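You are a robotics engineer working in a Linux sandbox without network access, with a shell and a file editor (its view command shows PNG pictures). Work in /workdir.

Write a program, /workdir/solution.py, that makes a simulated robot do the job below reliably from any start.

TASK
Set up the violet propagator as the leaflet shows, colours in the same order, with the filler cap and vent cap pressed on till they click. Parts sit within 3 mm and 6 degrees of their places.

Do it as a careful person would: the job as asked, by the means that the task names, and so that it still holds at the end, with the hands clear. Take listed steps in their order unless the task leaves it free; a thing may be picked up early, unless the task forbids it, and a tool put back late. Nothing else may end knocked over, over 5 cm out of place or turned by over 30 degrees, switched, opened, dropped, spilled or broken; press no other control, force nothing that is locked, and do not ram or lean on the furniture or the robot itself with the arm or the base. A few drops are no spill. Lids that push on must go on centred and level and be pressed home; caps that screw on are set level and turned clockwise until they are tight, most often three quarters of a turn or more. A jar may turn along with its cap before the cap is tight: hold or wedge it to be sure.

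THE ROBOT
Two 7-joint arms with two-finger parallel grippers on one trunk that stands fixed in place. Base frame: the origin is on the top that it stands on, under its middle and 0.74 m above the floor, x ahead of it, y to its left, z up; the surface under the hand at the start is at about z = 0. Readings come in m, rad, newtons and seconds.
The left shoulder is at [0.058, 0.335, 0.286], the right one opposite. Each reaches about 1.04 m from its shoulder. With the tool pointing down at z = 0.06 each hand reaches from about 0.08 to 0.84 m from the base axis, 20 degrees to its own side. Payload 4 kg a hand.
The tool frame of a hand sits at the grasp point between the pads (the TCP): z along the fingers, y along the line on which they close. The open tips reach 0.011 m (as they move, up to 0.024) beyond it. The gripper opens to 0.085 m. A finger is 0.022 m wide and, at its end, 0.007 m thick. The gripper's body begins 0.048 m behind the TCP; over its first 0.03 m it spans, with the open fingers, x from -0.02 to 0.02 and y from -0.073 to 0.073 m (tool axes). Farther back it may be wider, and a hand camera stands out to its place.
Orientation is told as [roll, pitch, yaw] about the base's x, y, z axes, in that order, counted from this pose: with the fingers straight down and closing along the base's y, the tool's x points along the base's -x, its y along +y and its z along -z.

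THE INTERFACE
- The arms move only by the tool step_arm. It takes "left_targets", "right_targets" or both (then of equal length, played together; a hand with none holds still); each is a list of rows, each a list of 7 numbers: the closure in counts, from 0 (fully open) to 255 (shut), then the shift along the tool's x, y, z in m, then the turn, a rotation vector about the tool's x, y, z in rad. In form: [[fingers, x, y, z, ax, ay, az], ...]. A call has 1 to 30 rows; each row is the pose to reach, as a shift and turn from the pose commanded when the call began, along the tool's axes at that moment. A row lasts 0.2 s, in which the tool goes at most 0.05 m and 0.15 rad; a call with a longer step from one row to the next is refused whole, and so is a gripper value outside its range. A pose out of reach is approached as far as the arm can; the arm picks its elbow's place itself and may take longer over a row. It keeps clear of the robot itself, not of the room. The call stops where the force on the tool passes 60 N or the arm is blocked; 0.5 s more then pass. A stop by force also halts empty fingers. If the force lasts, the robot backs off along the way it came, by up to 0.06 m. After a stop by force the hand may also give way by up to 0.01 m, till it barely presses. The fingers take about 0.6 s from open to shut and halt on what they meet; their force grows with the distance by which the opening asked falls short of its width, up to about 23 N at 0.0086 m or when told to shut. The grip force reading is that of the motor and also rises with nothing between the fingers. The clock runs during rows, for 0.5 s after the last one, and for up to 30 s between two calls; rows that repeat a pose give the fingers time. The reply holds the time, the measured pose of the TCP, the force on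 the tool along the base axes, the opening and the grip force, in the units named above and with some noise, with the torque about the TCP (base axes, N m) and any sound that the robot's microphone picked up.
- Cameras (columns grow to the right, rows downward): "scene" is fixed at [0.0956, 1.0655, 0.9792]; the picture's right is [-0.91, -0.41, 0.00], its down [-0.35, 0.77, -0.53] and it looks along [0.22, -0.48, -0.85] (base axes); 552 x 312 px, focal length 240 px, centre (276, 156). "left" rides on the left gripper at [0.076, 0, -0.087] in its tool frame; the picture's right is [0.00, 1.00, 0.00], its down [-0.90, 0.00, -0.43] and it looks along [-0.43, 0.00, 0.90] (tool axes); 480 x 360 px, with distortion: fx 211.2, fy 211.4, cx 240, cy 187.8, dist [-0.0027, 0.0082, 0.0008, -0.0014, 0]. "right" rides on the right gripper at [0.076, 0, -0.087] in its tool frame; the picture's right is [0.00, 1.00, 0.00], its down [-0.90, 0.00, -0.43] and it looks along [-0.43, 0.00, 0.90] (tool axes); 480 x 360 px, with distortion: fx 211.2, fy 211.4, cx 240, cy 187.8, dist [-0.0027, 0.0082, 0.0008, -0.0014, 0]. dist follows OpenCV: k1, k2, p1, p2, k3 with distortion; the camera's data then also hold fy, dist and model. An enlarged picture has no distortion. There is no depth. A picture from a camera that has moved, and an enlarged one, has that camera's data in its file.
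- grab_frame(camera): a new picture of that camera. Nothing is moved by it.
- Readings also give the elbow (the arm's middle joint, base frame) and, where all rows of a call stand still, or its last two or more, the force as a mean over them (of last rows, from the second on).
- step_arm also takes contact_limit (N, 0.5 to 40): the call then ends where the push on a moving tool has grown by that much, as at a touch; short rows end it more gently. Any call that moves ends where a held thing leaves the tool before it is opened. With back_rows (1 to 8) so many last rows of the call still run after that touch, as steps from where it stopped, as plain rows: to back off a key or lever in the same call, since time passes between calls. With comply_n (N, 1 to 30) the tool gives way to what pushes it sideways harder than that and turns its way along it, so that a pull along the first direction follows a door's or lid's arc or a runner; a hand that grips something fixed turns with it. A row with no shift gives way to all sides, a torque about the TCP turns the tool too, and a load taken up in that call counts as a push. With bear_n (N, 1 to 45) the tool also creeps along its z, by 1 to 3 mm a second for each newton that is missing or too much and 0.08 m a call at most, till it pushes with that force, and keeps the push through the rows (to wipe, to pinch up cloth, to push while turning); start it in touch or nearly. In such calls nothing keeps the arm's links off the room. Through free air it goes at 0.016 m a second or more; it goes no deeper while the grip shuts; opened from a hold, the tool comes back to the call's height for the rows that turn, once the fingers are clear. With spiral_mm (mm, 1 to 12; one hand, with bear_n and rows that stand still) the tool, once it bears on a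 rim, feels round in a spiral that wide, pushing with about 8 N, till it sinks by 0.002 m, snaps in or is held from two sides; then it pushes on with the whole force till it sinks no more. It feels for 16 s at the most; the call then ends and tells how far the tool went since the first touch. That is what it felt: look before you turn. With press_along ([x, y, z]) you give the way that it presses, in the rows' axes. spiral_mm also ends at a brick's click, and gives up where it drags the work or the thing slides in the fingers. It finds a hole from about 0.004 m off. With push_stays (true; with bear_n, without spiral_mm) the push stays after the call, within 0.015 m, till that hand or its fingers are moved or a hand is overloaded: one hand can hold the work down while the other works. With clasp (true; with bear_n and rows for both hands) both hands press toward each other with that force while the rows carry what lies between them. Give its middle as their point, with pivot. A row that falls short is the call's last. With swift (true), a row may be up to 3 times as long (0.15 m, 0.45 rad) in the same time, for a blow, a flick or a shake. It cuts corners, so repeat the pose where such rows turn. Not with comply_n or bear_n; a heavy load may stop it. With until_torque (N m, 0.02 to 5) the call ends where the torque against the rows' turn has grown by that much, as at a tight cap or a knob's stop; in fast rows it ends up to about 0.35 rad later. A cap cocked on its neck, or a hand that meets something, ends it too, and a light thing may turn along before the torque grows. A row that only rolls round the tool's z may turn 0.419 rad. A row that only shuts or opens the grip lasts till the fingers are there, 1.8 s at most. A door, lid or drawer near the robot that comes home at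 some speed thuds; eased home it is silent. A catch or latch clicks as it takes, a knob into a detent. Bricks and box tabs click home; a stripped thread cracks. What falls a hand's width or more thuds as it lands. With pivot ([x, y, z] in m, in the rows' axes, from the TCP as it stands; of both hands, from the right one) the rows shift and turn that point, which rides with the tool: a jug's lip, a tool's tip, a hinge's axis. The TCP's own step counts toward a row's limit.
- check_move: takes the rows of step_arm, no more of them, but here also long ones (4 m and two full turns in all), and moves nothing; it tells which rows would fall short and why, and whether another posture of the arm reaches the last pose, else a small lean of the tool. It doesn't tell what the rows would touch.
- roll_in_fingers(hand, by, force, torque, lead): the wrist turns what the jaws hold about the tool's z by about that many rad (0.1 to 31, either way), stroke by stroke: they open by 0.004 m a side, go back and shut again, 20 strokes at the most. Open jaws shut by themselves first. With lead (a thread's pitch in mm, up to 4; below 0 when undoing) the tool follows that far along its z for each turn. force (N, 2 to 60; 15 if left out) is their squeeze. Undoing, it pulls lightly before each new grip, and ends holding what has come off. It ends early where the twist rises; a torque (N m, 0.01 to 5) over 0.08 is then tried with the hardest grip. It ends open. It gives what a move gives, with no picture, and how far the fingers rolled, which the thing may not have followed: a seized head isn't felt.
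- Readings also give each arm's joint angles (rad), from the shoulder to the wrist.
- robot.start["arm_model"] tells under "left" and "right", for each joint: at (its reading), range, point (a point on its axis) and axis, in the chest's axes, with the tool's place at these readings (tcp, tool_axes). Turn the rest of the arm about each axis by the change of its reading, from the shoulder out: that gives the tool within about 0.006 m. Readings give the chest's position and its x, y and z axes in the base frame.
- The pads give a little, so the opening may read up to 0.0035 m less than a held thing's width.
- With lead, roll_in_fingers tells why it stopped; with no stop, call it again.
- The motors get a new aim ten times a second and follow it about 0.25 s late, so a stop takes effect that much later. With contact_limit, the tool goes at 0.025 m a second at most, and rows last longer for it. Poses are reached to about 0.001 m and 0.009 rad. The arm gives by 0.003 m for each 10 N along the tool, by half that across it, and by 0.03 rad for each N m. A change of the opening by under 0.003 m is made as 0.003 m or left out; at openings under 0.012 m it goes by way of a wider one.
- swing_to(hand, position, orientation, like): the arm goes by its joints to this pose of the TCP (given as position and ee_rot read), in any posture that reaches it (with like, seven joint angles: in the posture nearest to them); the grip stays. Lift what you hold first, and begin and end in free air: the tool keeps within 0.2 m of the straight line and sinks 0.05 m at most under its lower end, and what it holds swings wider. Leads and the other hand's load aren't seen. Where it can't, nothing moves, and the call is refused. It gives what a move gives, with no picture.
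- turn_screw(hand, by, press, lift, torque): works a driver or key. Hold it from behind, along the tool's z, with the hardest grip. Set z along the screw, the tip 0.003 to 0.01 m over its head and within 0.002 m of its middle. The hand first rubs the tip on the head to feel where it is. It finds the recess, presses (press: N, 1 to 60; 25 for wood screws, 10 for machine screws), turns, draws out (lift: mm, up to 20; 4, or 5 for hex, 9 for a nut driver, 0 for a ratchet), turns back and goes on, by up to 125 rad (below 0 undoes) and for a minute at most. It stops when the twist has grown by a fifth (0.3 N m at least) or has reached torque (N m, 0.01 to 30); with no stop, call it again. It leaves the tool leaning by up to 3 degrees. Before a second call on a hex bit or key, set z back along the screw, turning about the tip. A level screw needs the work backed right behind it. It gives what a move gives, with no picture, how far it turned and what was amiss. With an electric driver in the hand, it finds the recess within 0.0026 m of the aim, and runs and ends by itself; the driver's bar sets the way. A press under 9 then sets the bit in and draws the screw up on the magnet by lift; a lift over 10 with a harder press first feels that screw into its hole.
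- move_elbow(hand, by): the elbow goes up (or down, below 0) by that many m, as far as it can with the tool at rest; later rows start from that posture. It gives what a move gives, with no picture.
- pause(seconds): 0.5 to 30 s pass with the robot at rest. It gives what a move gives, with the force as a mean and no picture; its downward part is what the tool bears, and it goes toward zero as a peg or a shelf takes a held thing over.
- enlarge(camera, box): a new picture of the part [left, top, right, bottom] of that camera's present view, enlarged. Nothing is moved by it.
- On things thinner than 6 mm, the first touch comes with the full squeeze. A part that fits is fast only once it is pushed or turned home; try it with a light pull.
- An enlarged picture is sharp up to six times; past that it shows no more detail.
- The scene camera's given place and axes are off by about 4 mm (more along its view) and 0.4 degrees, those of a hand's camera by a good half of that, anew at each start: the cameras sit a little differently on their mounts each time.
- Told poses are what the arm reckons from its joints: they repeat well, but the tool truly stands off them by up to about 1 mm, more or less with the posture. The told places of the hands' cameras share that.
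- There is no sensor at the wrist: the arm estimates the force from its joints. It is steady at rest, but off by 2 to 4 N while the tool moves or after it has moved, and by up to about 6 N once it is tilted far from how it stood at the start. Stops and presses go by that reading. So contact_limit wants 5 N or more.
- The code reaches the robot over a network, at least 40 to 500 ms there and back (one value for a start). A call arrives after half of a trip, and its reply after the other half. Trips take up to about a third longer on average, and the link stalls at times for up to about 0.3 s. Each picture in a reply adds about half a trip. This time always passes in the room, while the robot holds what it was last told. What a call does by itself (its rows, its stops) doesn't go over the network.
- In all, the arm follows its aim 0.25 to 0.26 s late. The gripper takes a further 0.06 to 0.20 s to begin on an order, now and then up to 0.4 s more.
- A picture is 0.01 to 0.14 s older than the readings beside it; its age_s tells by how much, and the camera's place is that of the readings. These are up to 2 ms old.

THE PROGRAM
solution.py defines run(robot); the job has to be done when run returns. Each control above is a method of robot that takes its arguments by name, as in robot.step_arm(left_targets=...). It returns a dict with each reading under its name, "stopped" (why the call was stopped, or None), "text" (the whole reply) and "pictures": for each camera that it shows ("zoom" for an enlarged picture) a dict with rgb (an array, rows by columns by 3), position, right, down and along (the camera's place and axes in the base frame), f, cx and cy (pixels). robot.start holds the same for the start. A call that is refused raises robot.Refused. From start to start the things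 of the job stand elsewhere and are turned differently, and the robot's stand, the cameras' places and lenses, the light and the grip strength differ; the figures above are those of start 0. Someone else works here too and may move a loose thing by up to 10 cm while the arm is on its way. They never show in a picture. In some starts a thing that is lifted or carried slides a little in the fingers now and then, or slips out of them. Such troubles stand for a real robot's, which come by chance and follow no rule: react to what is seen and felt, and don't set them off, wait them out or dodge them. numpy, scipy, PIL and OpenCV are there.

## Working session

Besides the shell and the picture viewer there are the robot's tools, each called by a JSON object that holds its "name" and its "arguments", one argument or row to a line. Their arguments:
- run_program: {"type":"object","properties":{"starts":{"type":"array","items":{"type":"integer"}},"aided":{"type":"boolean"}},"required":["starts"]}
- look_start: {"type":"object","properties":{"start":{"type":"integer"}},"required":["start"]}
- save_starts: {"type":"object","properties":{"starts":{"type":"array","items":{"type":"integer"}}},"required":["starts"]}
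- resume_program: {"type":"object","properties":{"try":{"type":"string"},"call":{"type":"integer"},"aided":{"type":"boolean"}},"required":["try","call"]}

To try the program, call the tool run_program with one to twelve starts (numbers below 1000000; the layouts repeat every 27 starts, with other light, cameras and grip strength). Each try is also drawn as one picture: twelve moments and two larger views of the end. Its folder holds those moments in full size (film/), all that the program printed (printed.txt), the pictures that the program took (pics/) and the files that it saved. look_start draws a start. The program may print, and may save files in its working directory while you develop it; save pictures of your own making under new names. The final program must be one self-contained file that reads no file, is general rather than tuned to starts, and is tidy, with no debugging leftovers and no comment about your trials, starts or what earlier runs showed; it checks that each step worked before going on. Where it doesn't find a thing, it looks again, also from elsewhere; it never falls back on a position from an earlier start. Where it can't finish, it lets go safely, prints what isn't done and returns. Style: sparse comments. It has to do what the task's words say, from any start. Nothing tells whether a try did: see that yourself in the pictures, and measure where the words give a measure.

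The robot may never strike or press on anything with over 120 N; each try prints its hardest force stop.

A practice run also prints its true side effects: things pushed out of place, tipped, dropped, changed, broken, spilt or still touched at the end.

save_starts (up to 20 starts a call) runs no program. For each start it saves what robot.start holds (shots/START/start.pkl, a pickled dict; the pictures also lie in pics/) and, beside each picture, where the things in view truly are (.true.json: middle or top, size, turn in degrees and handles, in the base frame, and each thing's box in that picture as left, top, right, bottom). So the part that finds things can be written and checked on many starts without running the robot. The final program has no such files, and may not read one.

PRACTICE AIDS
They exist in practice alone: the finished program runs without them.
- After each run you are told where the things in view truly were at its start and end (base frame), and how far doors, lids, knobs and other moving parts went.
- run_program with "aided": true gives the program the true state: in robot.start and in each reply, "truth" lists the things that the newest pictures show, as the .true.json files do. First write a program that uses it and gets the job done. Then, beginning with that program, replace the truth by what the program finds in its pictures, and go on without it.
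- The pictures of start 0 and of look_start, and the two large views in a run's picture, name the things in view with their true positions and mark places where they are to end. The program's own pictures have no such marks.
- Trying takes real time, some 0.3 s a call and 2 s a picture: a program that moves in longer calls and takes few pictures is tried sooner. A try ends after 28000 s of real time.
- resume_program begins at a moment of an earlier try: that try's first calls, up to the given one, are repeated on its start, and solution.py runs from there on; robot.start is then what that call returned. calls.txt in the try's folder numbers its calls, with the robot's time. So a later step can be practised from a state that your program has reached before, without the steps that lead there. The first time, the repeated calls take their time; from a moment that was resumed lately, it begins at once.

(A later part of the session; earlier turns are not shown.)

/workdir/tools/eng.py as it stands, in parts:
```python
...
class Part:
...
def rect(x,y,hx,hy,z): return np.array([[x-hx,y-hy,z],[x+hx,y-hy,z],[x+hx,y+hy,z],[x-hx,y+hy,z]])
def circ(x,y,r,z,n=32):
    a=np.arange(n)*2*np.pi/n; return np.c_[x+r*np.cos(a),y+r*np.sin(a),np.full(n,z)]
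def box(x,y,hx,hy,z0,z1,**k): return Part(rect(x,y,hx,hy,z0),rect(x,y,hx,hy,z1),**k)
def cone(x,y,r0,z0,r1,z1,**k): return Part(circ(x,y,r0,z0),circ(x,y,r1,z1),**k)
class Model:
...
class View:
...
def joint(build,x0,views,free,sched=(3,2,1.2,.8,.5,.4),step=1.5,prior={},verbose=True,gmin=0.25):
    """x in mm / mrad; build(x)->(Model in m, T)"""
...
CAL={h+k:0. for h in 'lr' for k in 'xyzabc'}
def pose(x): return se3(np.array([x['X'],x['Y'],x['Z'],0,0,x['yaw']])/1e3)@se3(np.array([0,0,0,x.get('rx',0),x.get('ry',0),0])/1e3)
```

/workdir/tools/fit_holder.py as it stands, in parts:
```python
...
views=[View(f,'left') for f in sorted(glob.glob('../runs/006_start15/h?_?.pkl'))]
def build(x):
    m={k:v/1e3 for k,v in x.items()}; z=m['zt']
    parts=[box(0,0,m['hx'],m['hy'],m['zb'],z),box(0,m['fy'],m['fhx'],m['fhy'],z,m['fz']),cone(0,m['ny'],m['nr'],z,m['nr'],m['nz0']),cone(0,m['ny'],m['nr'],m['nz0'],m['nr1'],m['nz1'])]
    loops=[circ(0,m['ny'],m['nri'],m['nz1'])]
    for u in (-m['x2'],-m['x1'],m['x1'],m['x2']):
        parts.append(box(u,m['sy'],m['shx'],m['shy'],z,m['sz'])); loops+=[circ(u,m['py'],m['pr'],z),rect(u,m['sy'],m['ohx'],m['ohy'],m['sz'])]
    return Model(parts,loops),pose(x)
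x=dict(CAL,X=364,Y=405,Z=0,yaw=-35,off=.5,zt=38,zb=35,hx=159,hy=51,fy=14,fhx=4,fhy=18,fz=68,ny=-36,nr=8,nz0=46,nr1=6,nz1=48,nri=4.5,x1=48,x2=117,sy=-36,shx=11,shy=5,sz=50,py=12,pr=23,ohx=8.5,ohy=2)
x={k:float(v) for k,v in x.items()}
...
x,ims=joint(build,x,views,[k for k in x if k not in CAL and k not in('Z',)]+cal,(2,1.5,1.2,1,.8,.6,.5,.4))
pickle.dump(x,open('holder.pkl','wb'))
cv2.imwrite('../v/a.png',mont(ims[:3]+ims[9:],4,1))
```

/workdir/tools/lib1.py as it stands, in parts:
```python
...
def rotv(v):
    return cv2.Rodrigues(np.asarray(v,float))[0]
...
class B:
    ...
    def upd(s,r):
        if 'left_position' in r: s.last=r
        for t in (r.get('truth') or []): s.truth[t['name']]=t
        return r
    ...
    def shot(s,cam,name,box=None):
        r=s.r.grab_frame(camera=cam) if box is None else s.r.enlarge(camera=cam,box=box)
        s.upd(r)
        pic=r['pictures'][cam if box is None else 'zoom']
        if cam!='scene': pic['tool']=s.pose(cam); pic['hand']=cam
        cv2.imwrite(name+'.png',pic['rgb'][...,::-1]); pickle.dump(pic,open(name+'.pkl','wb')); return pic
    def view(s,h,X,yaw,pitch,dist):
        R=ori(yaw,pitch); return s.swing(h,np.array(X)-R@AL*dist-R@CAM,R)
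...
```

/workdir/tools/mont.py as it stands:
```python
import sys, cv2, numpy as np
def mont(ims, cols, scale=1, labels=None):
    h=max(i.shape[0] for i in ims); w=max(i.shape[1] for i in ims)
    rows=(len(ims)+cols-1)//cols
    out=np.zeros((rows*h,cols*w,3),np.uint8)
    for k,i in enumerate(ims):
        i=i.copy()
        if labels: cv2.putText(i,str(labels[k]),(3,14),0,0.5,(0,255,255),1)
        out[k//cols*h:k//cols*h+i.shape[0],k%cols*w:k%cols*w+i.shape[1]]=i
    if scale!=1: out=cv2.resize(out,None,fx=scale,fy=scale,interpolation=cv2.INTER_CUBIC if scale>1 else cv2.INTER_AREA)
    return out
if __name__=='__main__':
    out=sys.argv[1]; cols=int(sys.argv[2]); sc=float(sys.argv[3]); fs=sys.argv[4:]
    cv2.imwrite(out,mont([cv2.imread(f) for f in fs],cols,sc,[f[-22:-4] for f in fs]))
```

View /workdir/v/b.png

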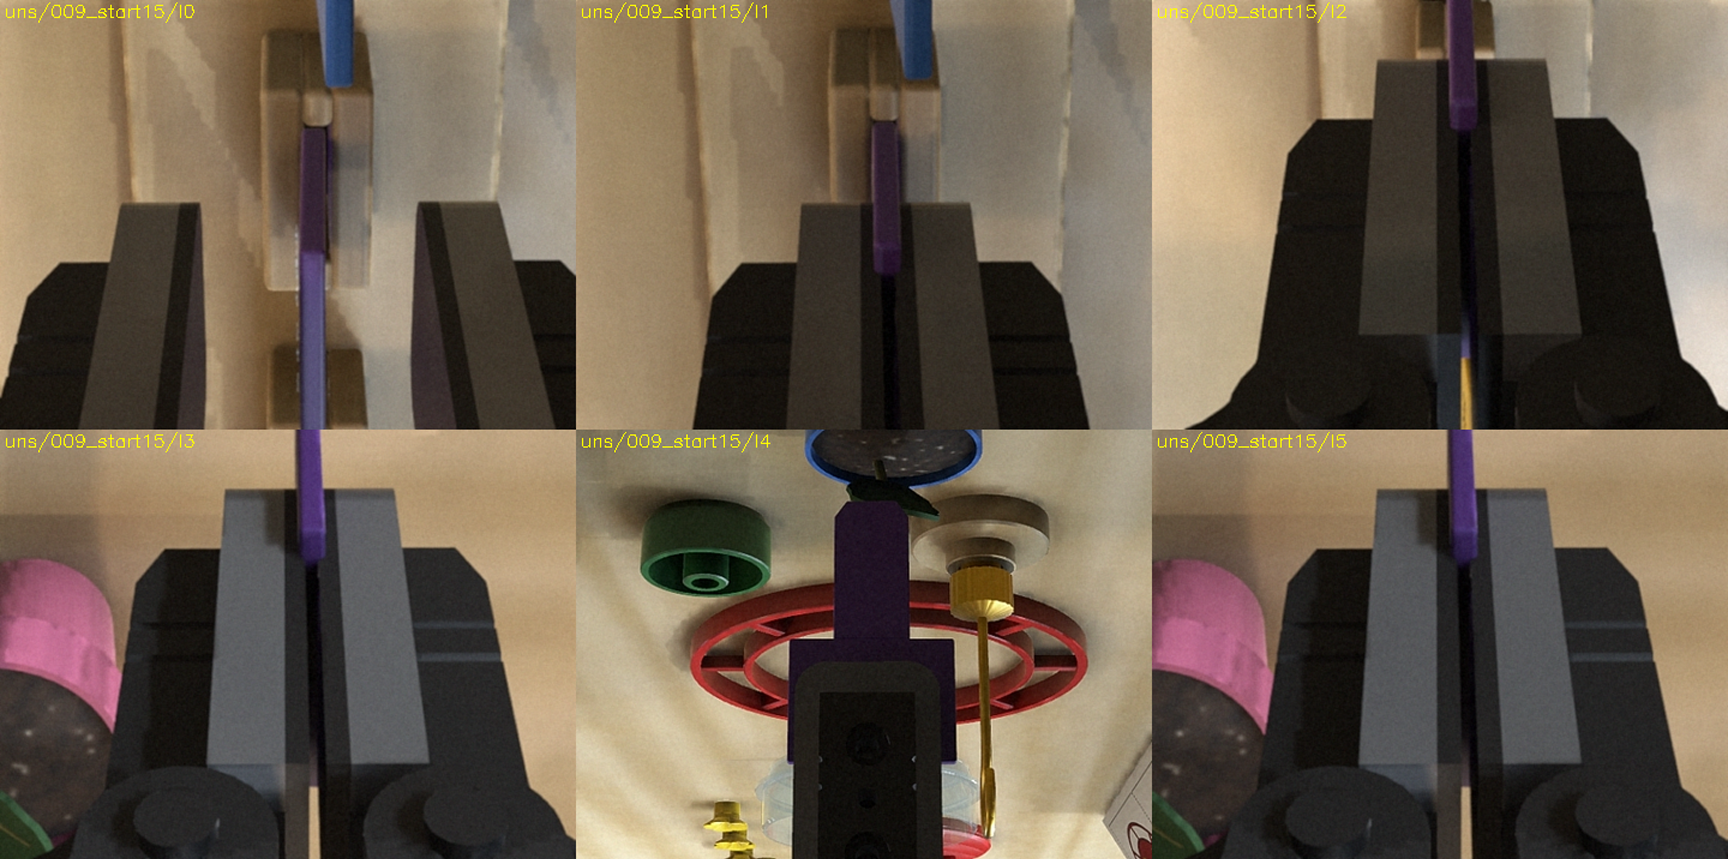

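```bash
cd /workdir; cat tools/lib1.py > solution.py; cat >> solution.py <<'E'
def run(robot):
    b=B(robot)
    T=b.truth; C=lambda n:np.array(T[n]['centre'])
    h='left'; H=C('pot holder')*[1,1,0]; a=np.radians(T['pot holder']['yaw']); Rz=rotv([0,0,a])
    S=H+Rz@[-0.024,-0.026,0.05]
    b.view(h,S,np.pi/2,0.0,0.17)
    b.upd(robot.pause(seconds=1))
    log=[]
    steps=[[0,0,0,0,0,0]]+[[0,.0003,0,0,0,0]]*6+[[0,-.0003,0,0,0,0]]*4+[[.0003,0,0,0,0,0]]*4+[[0,0,.002,0,0,0]]*5+[[0,0,0,0,0,.002]]*4+[[0,0,-.02,0,0,0],[0,0,.02,0,0,0],[0,0,0,0,0,0]]
    for k,s in enumerate(steps):
        r=b.upd(robot.step_arm(left_targets=[[0]+s]))
        b.shot(h,f'm{k:02d}',[180,140,300,230]); log.append((s,r['left_joint angles'],r['t']))
    pickle.dump(log,open('log.pkl','wb'))
E
```

```text
(no output)
```

{"name": "run_program", "arguments": {
  "starts": [15],
  "aided": true
}}

```text
start 15: the program ran to its end; ended at 30 s after 56 calls; force stops 0; side effects: none; picture: runs/010_start15/film.png
truly, at the start (base frame, m): water trough middle [0.45, 0.154, 0.024], turned -91.0 degrees; pot holder middle [0.364, 0.405, 0.034], turned -2.0 degrees; pink pot middle [0.217, 0.01, 0.037], turned 165.0 degrees; pink plant label middle [0.445, -0.151, 0.03], turned -82.0 degrees; blue pot middle [0.358, -0.225, 0.037], turned 5.0 degrees; blue plant label middle [0.434, -0.072, 0.03], turned -82.0 degrees; yellow pot middle [0.325, 0.216, 0.037], turned -173.0 degrees; yellow plant label middle [0.451, -0.191, 0.03], turned -82.0 degrees; purple pot middle [0.531, -0.16, 0.037], turned 53.0 degrees; purple plant label middle [0.438, -0.112, 0.03], turned -82.0 degrees; clear dome middle [0.332, 0.601, 0.048], turned -3.0 degrees; filler cap middle [0.252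, 0.174, 0.008], turned 13.0 degrees; vent cap middle [0.146, 0.217, 0.007], turned -169.0 degrees; label stand middle [0.442, -0.131, 0.011], turned -82.0 degrees; propagator leaflet middle [0.634, 0.164, 0.133], turned -90.0 degrees; hanger hook middle [0.395, -0.385, 0.071], turned -90.0 degrees
truly, at the end (base frame, m): water trough middle [0.45, 0.154, 0.024], turned -91.0 degrees; pot holder middle [0.364, 0.405, 0.034], turned -2.0 degrees; pink pot middle [0.217, 0.01, 0.037], turned 165.0 degrees; pink plant label middle [0.445, -0.151, 0.03], turned -82.0 degrees; blue pot middle [0.358, -0.225, 0.037], turned 5.0 degrees; blue plant label middle [0.434, -0.072, 0.03], turned -82.0 degrees; yellow pot middle [0.325, 0.216, 0.037], turned -173.0 degrees; yellow plant label middle [0.451, -0.191, 0.03], turned -82.0 degrees; purple pot middle [0.531, -0.16, 0.037], turned 53.0 degrees; purple plant label middle [0.438, -0.112, 0.03], turned -82.0 degrees; clear dome middle [0.332, 0.601, 0.048], turned -3.0 degrees; filler cap middle [0.252, 0.174, 0.008], turned 13.0 degrees; vent cap middle [0.146, 0.217, 0.007], turned -169.0 degrees; label stand middle [0.442, -0.131, 0.011], turned -82.0 degrees; propagator leaflet middle [0.634, 0.164, 0.133], turned -90.0 degrees; hanger hook middle [0.395, -0.385, 0.071], turned -90.0 degrees
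swing dq 1.17 dt 3.8 q err [-0.04 -0.   -0.04  0.    0.02 -0.   -0.02] p err [-0.  -0.1  0.5] r [ 0. -4.  1.] None
```

```bash
cd /workdir/tools; cat > t.py <<'E'
from eng import *
import glob
np.set_printoptions(suppress=True,linewidth=200,formatter={'float':lambda x:f'{x:6.2f}'})
R=sorted(glob.glob('../runs/*_start15'))[-1]; log=pickle.load(open(R+'/log.pkl','rb'))
x0=pickle.load(open('holder.pkl','rb'))
src=open('fit_holder.py').read(); exec(src[src.index('def build'):src.index('x=dict(CAL')])
v0=None; cum=np.zeros(6)
for k,(s,q,t) in enumerate(log):
    v=View(R+f'/m{k:02d}.pkl'); v0=v0 or v; cum+=s
    x,_=joint(build,x0,[v],['X','Y','yaw'],(1.5,1,.6,.5),verbose=False)
    p,Q=v.tool; p0,Q0=v0.tool
    Tm=np.eye(4);Tm[:3,:3]=Q0;Tm[:3,3]=p0; Tt=v.T@np.linalg.inv(v0.T)@Tm
    print(k,'cmd',cum[:3]*1e3,'read',Q0.T@(p-p0)*1e3,'cam',Q0.T@(Tt[:3,3]-p0)*1e3,Rot.from_matrix(Q0.T@Tt[:3,:3]).as_rotvec()*1e3,'obj',np.array([x['X']-364,x['Y']-405]),*q[:4])
E
python3 t.py
```

```text
0 cmd [  0.00   0.00   0.00] read [  0.00   0.00   0.00] cam [  0.00  -0.00   0.00] [  0.00   0.00  -0.00] obj [  0.77   0.12] -0.227 0.274 -0.044 2.299
1 cmd [  0.00   0.30   0.00] read [  0.00   0.00   0.10] cam [  0.00  -0.00   0.00] [  0.00   0.00  -0.00] obj [  0.80   0.14] -0.227 0.274 -0.044 2.299
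2 cmd [  0.00   0.60   0.00] read [  0.00   0.00   0.10] cam [  0.00  -0.00   0.00] [  0.00   0.00  -0.00] obj [  0.77   0.13] -0.227 0.274 -0.044 2.299
3 cmd [  0.00   0.90   0.00] read [  0.00   0.00   0.10] cam [  0.00  -0.00   0.00] [  0.00   0.00  -0.00] obj [  0.79   0.13] -0.227 0.274 -0.044 2.299
4 cmd [  0.00   1.20   0.00] read [ -0.20   1.70   0.39] cam [ -0.11   1.74   0.18] [ -0.08  -0.13  -0.38] obj [  0.47   0.07] -0.229 0.272 -0.044 2.304
5 cmd [  0.00   1.50   0.00] read [ -0.10   1.60   0.29] cam [ -0.11   1.75   0.18] [ -0.17  -0.13  -0.40] obj [  0.41   0.06] -0.229 0.272 -0.044 2.302
6 cmd [  0.00   1.80   0.00] read [ -0.10   1.70   0.39] cam [ -0.10   1.76   0.19] [ -0.32  -0.04  -0.42] obj [  0.39   0.69] -0.229 0.272 -0.044 2.302
7 cmd [  0.00   1.50   0.00] read [ -0.10   1.60   0.39] cam [ -0.10   1.75   0.19] [ -0.29  -0.04  -0.38] obj [  0.42   0.08] -0.229 0.272 -0.044 2.302
8 cmd [  0.00   1.20   0.00] read [ -0.10   1.70   0.39] cam [ -0.10   1.76   0.19] [ -0.27  -0.04  -0.42] obj [  0.36   0.70] -0.229 0.272 -0.044 2.302
9 cmd [  0.00   0.90   0.00] read [ -0.10   1.60   0.39] cam [ -0.10   1.76   0.19] [ -0.27  -0.04  -0.42] obj [  0.38   0.67] -0.229 0.272 -0.044 2.302
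10 cmd [  0.00   0.60   0.00] read [ -0.00   0.10   0.30] cam [  0.10   0.42   0.09] [ -0.26  -0.04   0.00] obj [  0.34   0.68] -0.227 0.276 -0.044 2.299
11 cmd [  0.30   0.60   0.00] read [ -0.00   0.10   0.30] cam [  0.10   0.42  -0.00] [ -0.07  -0.04  -0.12] obj [  0.34   0.83] -0.227 0.276 -0.044 2.299
12 cmd [  0.60   0.60   0.00] read [  0.20   0.60   0.60] cam [  0.29   0.89  -0.01] [ -0.57  -0.09  -0.49] obj [  0.73   0.33] -0.227 0.274 -0.044 2.3
13 cmd [  0.90   0.60   0.00] read [  0.50   0.70   0.50] cam [  0.28   0.83  -0.12] [ -0.17  -0.27  -0.19] obj [  0.65   0.50] -0.225 0.274 -0.044 2.302
14 cmd [  1.20   0.60   0.00] read [  0.50   0.80   0.50] cam [  0.28   0.84  -0.02] [ -0.26  -0.18  -0.21] obj [  0.65   0.47] -0.225 0.274 -0.044 2.302
15 cmd [  1.20   0.60   2.00] read [  1.20   0.21   2.60] cam [  1.38   0.30   2.38] [ -1.25  -0.18   0.20] obj [  0.69   0.14] -0.222 0.281 -0.044 2.302
16 cmd [  1.20   0.60   4.00] read [  1.30   0.32   4.60] cam [  1.29   0.43   4.29] [ -0.95  -0.13  -0.42] obj [  0.67   0.22] -0.222 0.286 -0.044 2.306
17 cmd [  1.20   0.60   6.00] read [  1.10   0.43   6.70] cam [  1.18   0.47   6.48] [ -0.38  -0.27  -0.19] obj [  0.58   0.25] -0.222 0.291 -0.044 2.309
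18 cmd [  1.20   0.60   8.00] read [  1.30   0.24   8.70] cam [  1.08   0.37   8.68] [ -0.26  -0.27  -0.21] obj [  0.78   0.32] -0.222 0.297 -0.044 2.313
19 cmd [  1.20   0.60  10.00] read [  1.20   0.64  10.90] cam [  1.50   0.74  10.49] [ -1.18  -0.04   0.05] obj [  0.47   0.71] -0.222 0.302 -0.044 2.314
20 cmd [  1.20   0.60  10.00] read [  1.20   0.44  10.80] cam [  1.38   0.57  10.38] [ -0.40  -0.22   0.12] obj [  0.45   0.87] -0.222 0.302 -0.044 2.314
21 cmd [  1.20   0.60  10.00] read [  1.20   0.44  10.80] cam [  1.38   0.58  10.38] [ -0.52  -0.18   0.14] obj [  0.60   0.06] -0.222 0.302 -0.044 2.314
22 cmd [  1.20   0.60  10.00] read [  1.20   0.44  10.80] cam [  1.30   0.49  10.50] [ -0.09   0.07   8.71] obj [  0.70   0.09] -0.223 0.302 -0.045 2.314
23 cmd [  1.20   0.60  10.00] read [  1.20   0.44  10.80] cam [  1.40   0.51  10.60] [ -0.19   0.07   8.48] obj [  0.53   0.66] -0.223 0.302 -0.045 2.314
24 cmd [  1.20   0.60 -10.00] read [  1.40   0.06 -10.00] cam [  1.36   0.35  -9.93] [  0.64  -0.38   8.57] obj [  0.51   0.09] -0.23 0.246 -0.052 2.286
25 cmd [  1.20   0.60  10.00] read [  0.90   0.54  10.60] cam [  0.90   0.45  10.30] [ -0.54   0.07   8.46] obj [  0.56   0.86] -0.229 0.302 -0.049 2.313
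26 cmd [  1.20   0.60  10.00] read [  1.00   1.04  10.60] cam [  0.98   0.99  10.18] [  0.00  -0.13   8.52] obj [  0.63   0.89] -0.229 0.302 -0.051 2.316
```

```bash
cd /workdir
cd tools; cat > fit_holder.py <<'E'
from eng import *
from mont import mont
import glob
fs=sorted(glob.glob('../runs/006_start15/h?_?.pkl'))+sorted(glob.glob('../runs/008_start15/h[01245]_?.pkl'))
views=[View(f,'left') for f in fs]
def build(x):
    m={k:v/1e3 for k,v in x.items()}; z=m['zt']
    parts=[box(0,0,m['hx'],m['hy'],m['zb'],z),box(0,m['fy'],m['fhx'],m['fhy'],z,m['fz']),cone(0,m['ny'],m['nr'],z,m['nr'],m['nz0']),cone(0,m['ny'],m['nr'],m['nz0'],m['nr1'],m['nz1'])]
    loops=[circ(0,m['ny'],m['nri'],m['nz1'])]
    for u in (-m['x2'],-m['x1'],m['x1'],m['x2']):
        parts.append(box(u,m['sy'],m['shx'],m['shy'],z,m['sz'])); loops+=[circ(u,m['py'],m['pr'],z),rect(u,m['sy'],m['ohx'],m['ohy'],m['sz'])]
    return Model(parts,loops),pose(x)
x=dict(CAL,X=364.35,Y=405.5,Z=0,yaw=-33,off=.5,zt=40,zb=37,hx=159,hy=51,fy=14,fhx=4,fhy=18,fz=68,ny=-36,nr=8,nz0=48,nr1=6.5,nz1=50,nri=4,x1=48,x2=118,sy=-36,shx=10,shy=4.6,sz=50,py=14,pr=24,ohx=7,ohy=1.6,lx=.2,ly=.75,lz=-3.9,la=3.5,lb=1.5,lc=2)
x={k:float(v) for k,v in x.items()}
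cal=['l'+k for k in 'xyzabc']
x,ims=joint(build,x,views,['X','Y','yaw','Z']+cal,(2,1.5,1))
x,ims=joint(build,x,views,[k for k in x if k not in CAL and k not in('zt','hx')]+cal,(1.5,1.2,1,.8,.6,.5,.4,.4),step=1.)
pickle.dump(x,open('holder.pkl','wb'))
cv2.imwrite('../v/a.png',mont([ims[i] for i in (18,19,21,22,24,25,30,31)],4,1))
E
python3 fit_holder.py
```

```text
n 19623 med 0.235
X=364.39(0.01) Y=405.51(0.01) yaw=-29.92(0.27) Z=0.33(0.02) lx=-0.01(0.03) ly=0.67(0.03) lz=-3.73(0.03) la=3.13(0.13) lb=2.10(0.12) lc=-0.91(0.25)
n 28296 med 0.138
X=364.39(0.01) Y=405.54(0.01) Z=0.26(0.02) yaw=-28.12(0.28) off=0.59(0.01) zb=36.55(0.06) hy=50.88(0.01) fy=14.05(0.06) fhx=3.73(0.03) fhy=17.49(0.05) fz=67.70(0.08) ny=-34.74(0.03) nr=7.30(0.04) nz0=46.34(0.20) nr1=7.33(0.05) nz1=48.39(0.12) nri=3.85(0.06) x1=48.27(0.02) x2=118.11(0.03) sy=-36.22(0.02) shx=9.49(0.03) shy=4.65(0.02) sz=49.80(0.05) py=14.02(0.02) pr=23.88(0.01) ohx=6.78(0.08) ohy=1.49(0.03) lx=0.07(0.03) ly=0.62(0.03) lz=-3.59(0.04) la=3.08(0.13) lb=1.68(0.12) lc=-2.37(0.26)
```

View /workdir/v/a.png

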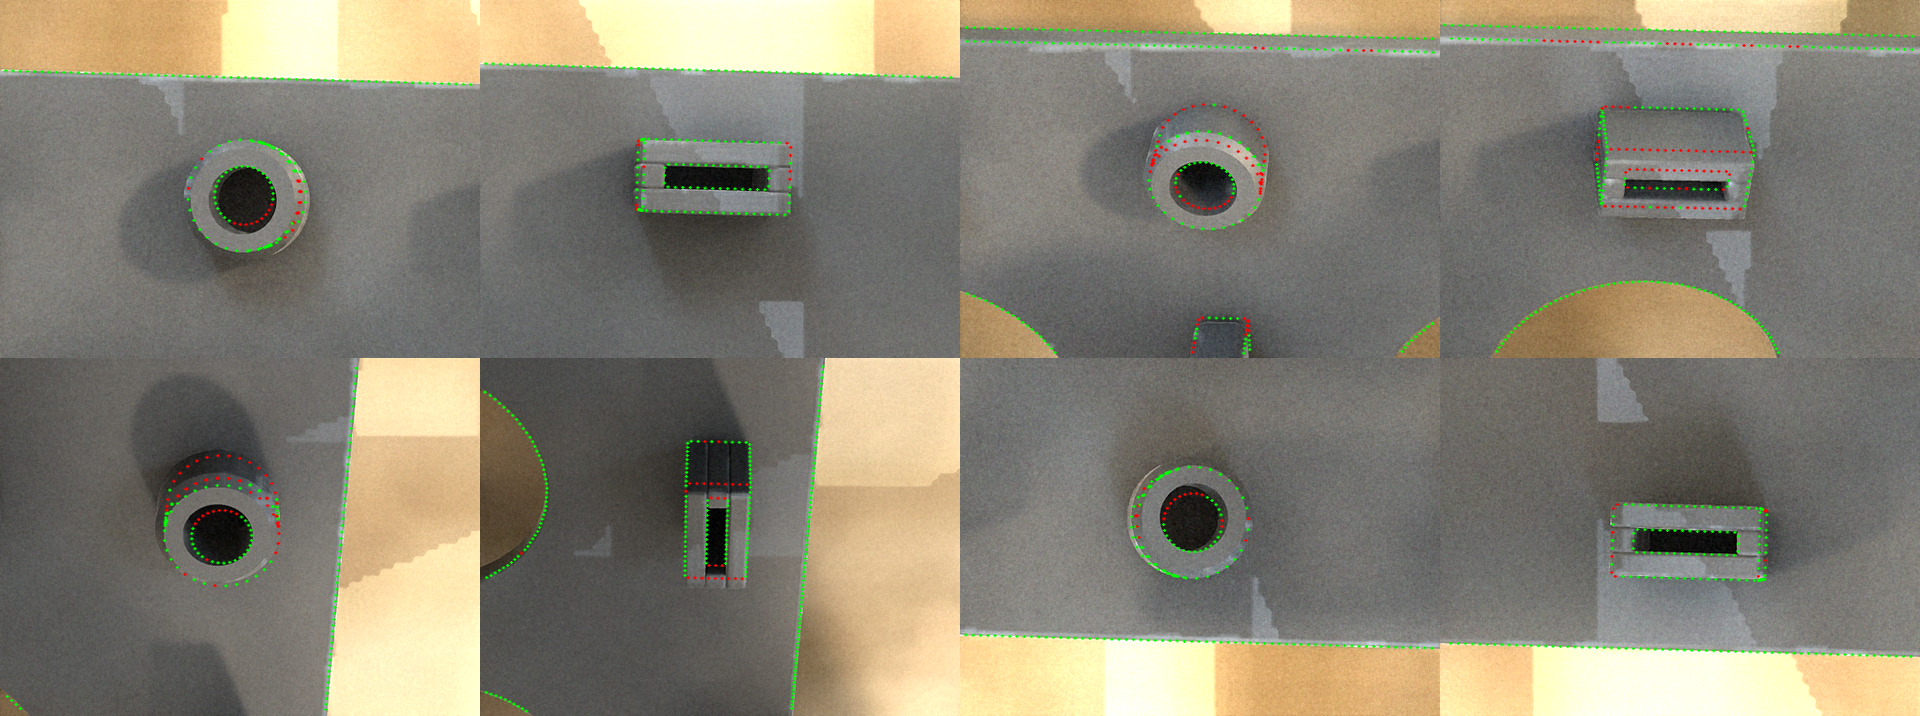

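```bash
cd /workdir/tools; sed -i 's/ny=-36,nr=8,nz0=48,nr1=6.5,nz1=50,nri=4,/ny=-35,nr=8.3,nz0=47.5,nr1=7,nz1=49,nri=4.2,/; s/sz=50/sz=52/' fit_holder.py; python3 fit_holder.py; cp ../v/a.png ../v/c.png
cat > fit_rest.py <<'E'
from eng import *
from mont import mont
import glob
H=pickle.load(open('holder.pkl','rb')); C={k:H[k] for k in CAL}; C['off']=.5
F=lambda x:{k:float(v) for k,v in x.items()}
G=lambda p:sorted(glob.glob('../runs/'+p+'.pkl'))
out=[]
def trough(x):
    m={k:v/1e3 for k,v in x.items()}
    return Model([box(0,0,m['hx'],m['hy'],0,m['z'])],[rect(0,0,m['ix'],m['iy'],m['z']),rect(0,0,m['lx_'],m['ly_'],m['lz_']),np.array([[-m['px'],-m['hy']-.0005,m['p0']],[m['px'],-m['hy']-.0005,m['p0']],[m['px'],-m['hy']-.0005,m['p1']],[-m['px'],-m['hy']-.0005,m['p1']]])]),pose(x)
views=[View(f,'left') for f in G('006_start15/t?_?')+G('008_start15/t[134]_?')+G('008_start15/t2_?')]
x=F(dict(C,X=450,Y=154,Z=0,yaw=-1588,hx=168,hy=60,z=48,ix=165.5,iy=57.5,lx_=160,ly_=52,lz_=42,px=25,p0=14,p1=30))
x,ims=joint(trough,x,views,['X','Y','yaw'],(3,2,1))
x,ims=joint(trough,x,views,[k for k in x if k not in C and k!='Z'],(2.5,2,1.5,1.2,1,.8,.6,.5,.4))
out+=[ims[i] for i in (0,8,9,15)]
def dome(x):
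    m={k:v/1e3 for k,v in x.items()}
    return Model([Part(rect(0,0,m['hx'],m['hy'],m['z0']),rect(0,0,m['tx'],m['ty'],m['z']),solid=False),cone(0,0,m['r0'],m['z'],m['r0'],m['z1']),cone(0,0,m['r1'],m['z1'],m['r1'],m['z2']),cone(0,0,m['r1'],m['z2'],m['r2'],m['z3'])],[circ(0,0,m['ri'],m['z3'])]),pose(x)
views=[View(f,'left') for f in G('007_start15/d?_?')+G('006_start15/d0_?')]
x=F(dict(C,X=332,Y=601,Z=0,yaw=-52,hx=164,hy=56,z0=0,tx=160,ty=53,z=75,r0=15,z1=87,r1=13.5,z2=93,r2=12,z3=95,ri=10))
x,ims=joint(dome,x,views,['X','Y','yaw','z','tx','ty'],(4,3,2,1.5))
x,ims=joint(dome,x,views,[k for k in x if k not in C and k not in('Z','z0')],(2,1.5,1.2,1,.8,.6,.5,.4))
out+=[ims[i] for i in (0,3,5,6,8,9,11,14)]
cv2.imwrite('../v/a.png',mont(out,4,1))
E
python3 fit_rest.py
```

```text
n 19726 med 0.222
X=364.40(0.01) Y=405.50(0.01) yaw=-29.70(0.26) Z=0.35(0.02) lx=-0.01(0.03) ly=0.69(0.03) lz=-3.74(0.03) la=3.25(0.13) lb=2.12(0.11) lc=-1.02(0.24)
n 30193 med 0.125
X=364.47(0.01) Y=405.53(0.01) Z=0.30(0.02) yaw=-27.42(0.26) off=0.56(0.01) zb=36.55(0.06) hy=50.88(0.01) fy=14.03(0.06) fhx=3.79(0.02) fhy=17.50(0.05) fz=67.67(0.08) ny=-34.09(0.02) nr=8.01(0.02) nz0=46.68(0.07) nr1=6.86(0.04) nz1=48.32(0.08) nri=4.40(0.03) x1=48.05(0.02) x2=118.06(0.03) sy=-36.16(0.02) shx=9.48(0.02) shy=4.57(0.02) sz=52.16(0.04) py=14.01(0.02) pr=23.79(0.02) ohx=6.63(0.05) ohy=1.61(0.02) lx=0.01(0.03) ly=0.67(0.03) lz=-3.57(0.04) la=3.29(0.12) lb=2.07(0.11) lc=-3.03(0.24)
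n 5800 med 0.26
X=451.17(0.01) Y=154.23(0.02) yaw=-1596.07(0.12)
n 5809 med 0.175
X=451.15(0.02) Y=154.15(0.02) yaw=-1595.14(0.16) hx=167.98(0.04) hy=60.00(0.02) z=47.66(0.05) ix=165.51(0.04) iy=57.30(0.02) lx_=160.00(30.00) ly_=52.00(30.00) lz_=42.00(30.00) px=25.60(0.43) p0=11.49(0.22) p1=30.48(0.20)
n 6160 med 0.327
X=332.13(0.02) Y=601.35(0.02) yaw=-49.75(0.18) z=73.88(0.04) tx=159.63(0.04) ty=51.62(0.02)
n 6055 med 0.085
X=332.29(0.02) Y=600.92(0.02) yaw=-49.43(0.23) hx=165.04(0.28) hy=56.15(0.05) tx=159.67(0.06) ty=52.11(0.03) z=73.66(0.05) r0=14.80(0.06) z1=87.58(0.12) r1=14.51(0.03) z2=94.05(0.06) r2=12.99(0.04) z3=95.57(0.05) ri=10.89(0.05)
```

View /workdir/v/a.png

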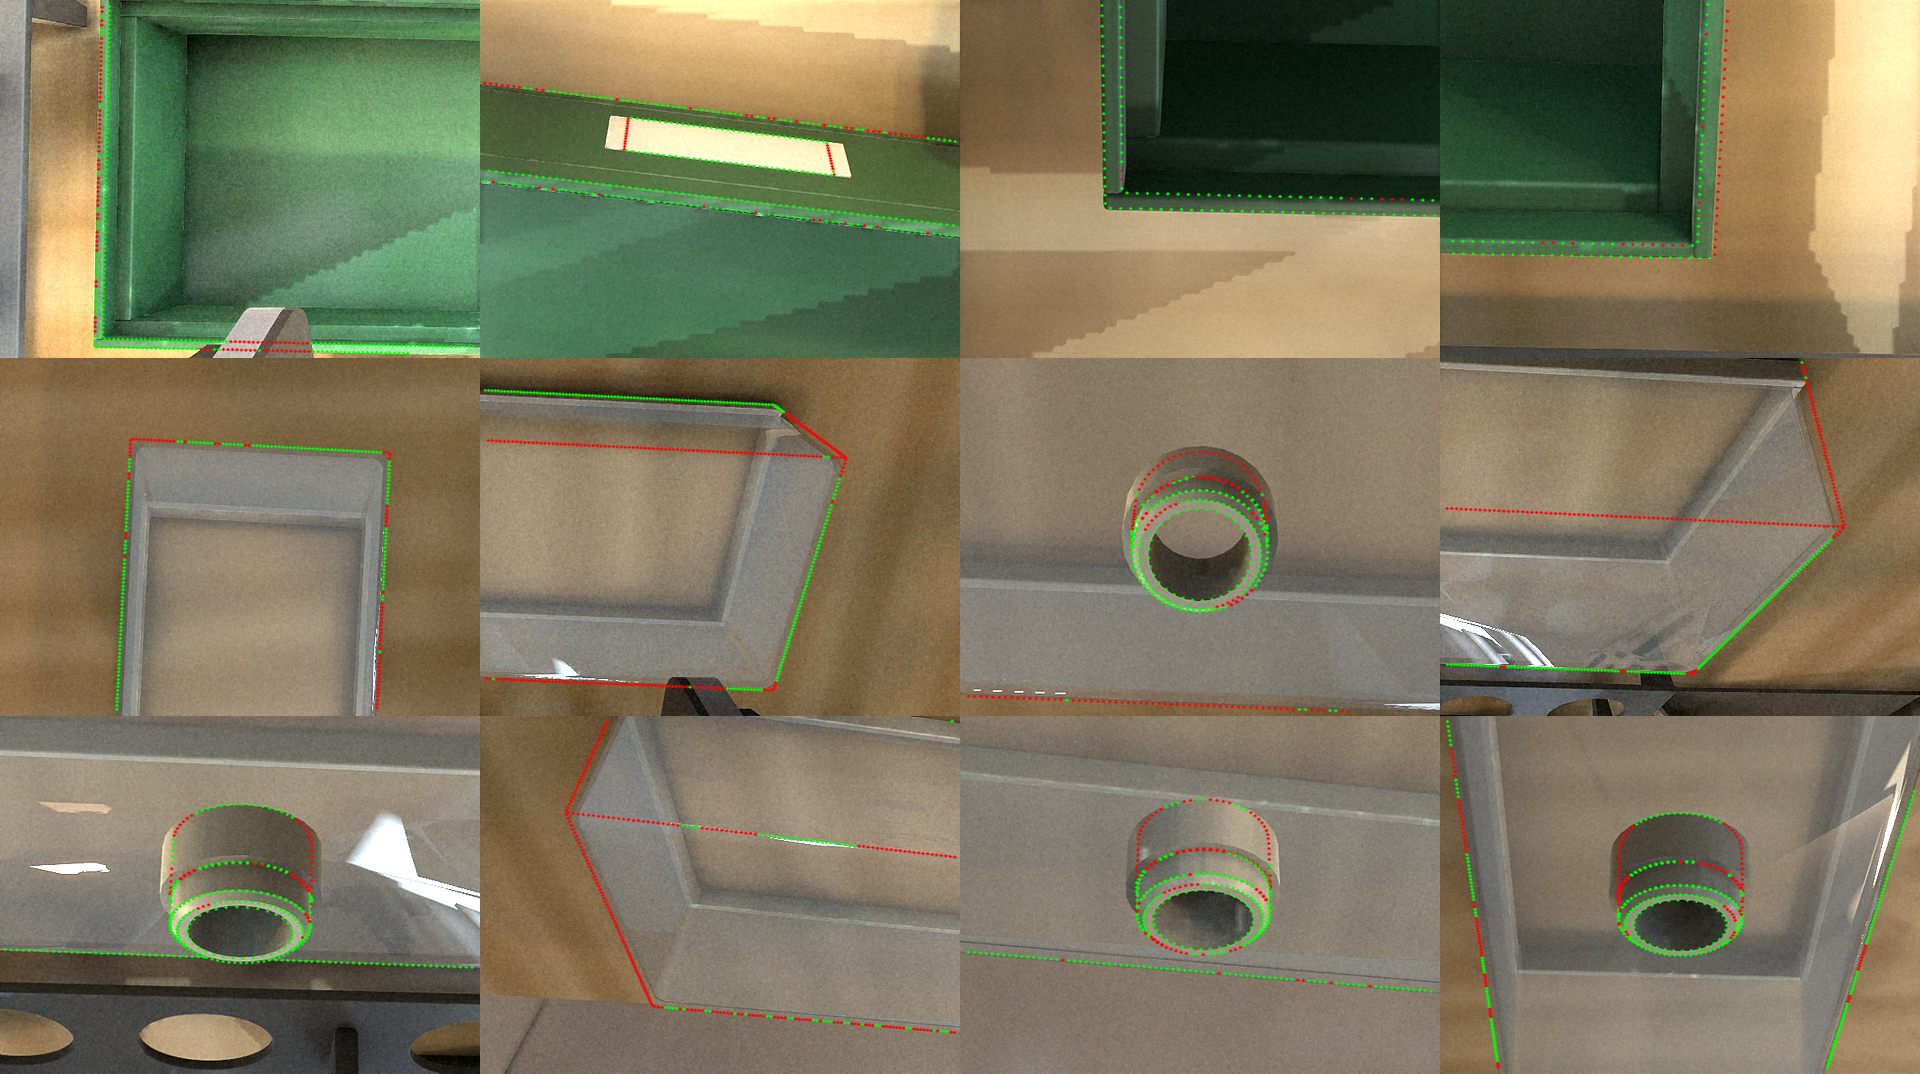

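```bash
cd /workdir/tools; cat > fit_rest.py <<'E'
from eng import *
from mont import mont
import glob
H=pickle.load(open('holder.pkl','rb')); C={k:H[k] for k in CAL}; C['off']=.5
F=lambda x:{k:float(v) for k,v in x.items()}
G=lambda p:sorted(glob.glob('../runs/'+p+'.pkl'))
out=[]
def trough(x):
    m={k:v/1e3 for k,v in x.items()}
    return Model([],[rect(0,0,m['hx'],m['hy'],m['z']),rect(0,0,m['ix'],m['iy'],m['z']),rect(0,0,m['lx_'],m['ly_'],m['lz_'])]),pose(x)
views=[View(f,'left') for f in G('006_start15/t[01]_?')+G('008_start15/t[134]_c')]
x=F(dict(C,X=451,Y=154.2,Z=0,yaw=-1595,hx=168,hy=60,z=48,ix=165.5,iy=57.5,lx_=160,ly_=52,lz_=40))
x,ims=joint(trough,x,views,[k for k in x if k not in C and k!='Z'],(2,1.5,1.2,1,.8,.6,.5,.4))
out+=[ims[i] for i in (0,6)]
def dome(x):
    m={k:v/1e3 for k,v in x.items()}
    return Model([Part(rect(0,0,m['bx'],m['by'],.004),rect(0,0,m['tx'],m['ty'],m['z']),solid=False),Part(rect(0,0,m['hx'],m['hy'],0),rect(0,0,m['hx'],m['hy'],m['fz']),solid=False),cone(0,0,m['r0'],m['zn'],m['r0'],m['z1']),cone(0,0,m['r1'],m['z1'],m['r1'],m['z2']),cone(0,0,m['r1'],m['z2'],m['r2'],m['z3'])],[circ(0,0,m['ri'],m['z3']),rect(0,0,m['ix'],m['iy'],m['iz'])]),pose(x)
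views=[View(f,'left') for f in G('007_start15/d?_?')+G('006_start15/d0_?')]
x=F(dict(C,X=332.3,Y=601,Z=0,yaw=-49.5,hx=164,hy=56,fz=3,bx=162,by=54,tx=159,ty=51,z=75,zn=75,r0=17,z1=87,r1=14.5,z2=94,r2=13,z3=95.5,ri=11,ix=159,iy=51,iz=3))
x,ims=joint(dome,x,views,[k for k in x if k not in C and k not in('Z','z0','hx','hy')],(1.5,1.2,1,.8,.6,.5,.4),gmin=.15)
out+=[ims[i] for i in (0,3,6,8,9,11)]
def stand(x):
    m={k:v/1e3 for k,v in x.items()}; P=[box(0,0,m['hx'],m['hy'],0,m['bz'])]
    for u in np.array([-1.5,-.5,.5,1.5])*m['p']:
        P+=[box(u,0,m['sx'],m['sy'],m['bz'],m['sz']),box(u,0,m['w'],m['t'],m['bz'],m['h0']),box(u,0,m['W'],m['t'],m['h0'],m['h1'])]
    return Model(P),pose(x)
views=[View(f,'right') for f in G('007_start15/s?_?')]
x=F(dict(C,X=442,Y=-131.4,Z=0,yaw=-1429,hx=80,hy=18,bz=8,p=40,sx=10.5,sy=4.6,sz=22,w=6,t=1,W=13,h0=32,h1=52))
cal=['r'+k for k in 'xyzabc']
x,ims=joint(stand,x,views,['X','Y','yaw']+cal,(4,3,2,1.5))
x,ims=joint(stand,x,views,[k for k in x if k not in C and k not in('Z','p')]+cal,(2,2,1.5,1.2,1,.8,.6,.5,.4))
out+=[ims[i] for i in (1,3,7)]; C={k:x[k] for k in C}
def pot(x):
    m={k:v/1e3 for k,v in x.items()}
    return Model([cone(0,0,m['r0'],0,m['r1'],m['z1']),cone(0,0,m['r2'],m['z1'],m['r3'],m['z2'])],[circ(0,0,m['ri'],m['z2'])]),pose(x)
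views=[View(f,'right') for f in G('007_start15/p?')]
x=F(dict(C,X=217,Y=10,Z=0,yaw=0,r0=17,r1=22,z1=30,r2=26,r3=26,z2=44,ri=24))
x,ims=joint(pot,x,views,[k for k in x if k not in C and k not in('Z','yaw')],(4,3,2,1.5,1.2,1,.8,.6,.5,.4)); out+=ims[:2]
def cap(x):
    m={k:v/1e3 for k,v in x.items()}
    return Model([cone(0,0,m['r'],0,m['r'],m['z1']),cone(0,0,m['r'],m['z1'],m['r2'],m['z2'])]),pose(x)
x=F(dict(C,X=252,Y=174,Z=0,yaw=0,r=12,z1=14.5,r2=10.5,z2=16))
x,ims=joint(cap,x,[View(f,'right') for f in G('007_start15/f?')],[k for k in x if k not in C and k not in('Z','yaw')],(2,1.5,1.2,1,.8,.6,.5,.4)); out+=ims[1:2]
x=F(dict(C,X=146,Y=217,Z=0,yaw=0,r=19,z1=12,r2=18,z2=13))
x,ims=joint(cap,x,[View(f,'right') for f in G('007_start15/v1')],['X','Y','r','z1','r2'],(2,1.5,1.2,1,.8,.6,.5,.4)); out+=ims
cv2.imwrite('../v/a.png',mont(out,4,.95))
E
python3 fit_rest.py
```

```text
n 3247 med 0.086
X=451.12(0.02) Y=154.24(0.02) yaw=-1594.61(0.17) hx=168.12(0.07) hy=60.02(0.04) z=47.69(0.11) ix=165.52(0.07) iy=57.27(0.04) lx_=159.70(0.11) ly_=51.90(0.05) lz_=40.73(0.19)
n 12763 med 0.11
X=332.29(0.02) Y=600.93(0.01) yaw=-49.29(0.14) fz=1.73(0.08) bx=161.99(0.08) by=54.87(0.04) tx=159.76(0.05) ty=52.13(0.02) z=73.56(0.04) zn=75.49(0.09) r0=16.96(0.04) z1=87.51(0.08) r1=14.50(0.03) z2=94.04(0.05) r2=12.99(0.04) z3=95.57(0.05) ri=10.89(0.05) ix=158.80(0.05) iy=51.72(0.04) iz=2.97(0.06)
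n 7923 med 0.418
X=442.16(0.02) Y=-130.47(0.02) yaw=-1421.66(1.24) rx=-2.50(0.21) ry=-1.84(0.15) rz=-2.56(0.07) ra=-8.97(0.66) rb=4.13(0.92) rc=3.53(1.09)
n 8264 med 0.146
X=441.43(0.02) Y=-130.61(0.02) yaw=-1422.29(1.57) hx=80.39(0.07) hy=20.04(0.03) bz=7.13(0.06) sx=10.95(0.04) sy=5.48(0.03) sz=21.32(0.07) w=6.09(0.05) t=0.36(0.03) W=12.95(0.03) h0=31.18(0.09) h1=51.56(0.07) rx=-1.90(0.25) ry=-0.73(0.21) rz=-3.29(0.13) ra=-2.54(0.87) rb=1.08(1.09) rc=3.56(1.35)
n 833 med 0.083
X=216.58(0.05) Y=10.99(0.05) r0=18.23(0.11) r1=23.06(0.34) z1=32.86(0.24) r2=25.99(0.19) r3=24.47(0.05) z2=48.12(0.06) ri=24.47(0.05)
n 318 med 0.047
X=251.70(0.06) Y=175.19(0.05) r=11.81(0.05) z1=14.64(0.13) r2=11.82(0.06) z2=14.65(0.15)
n 202 med 0.025
X=145.21(0.13) Y=217.98(0.06) r=19.12(0.07) z1=11.95(0.12) r2=18.10(0.10)
```

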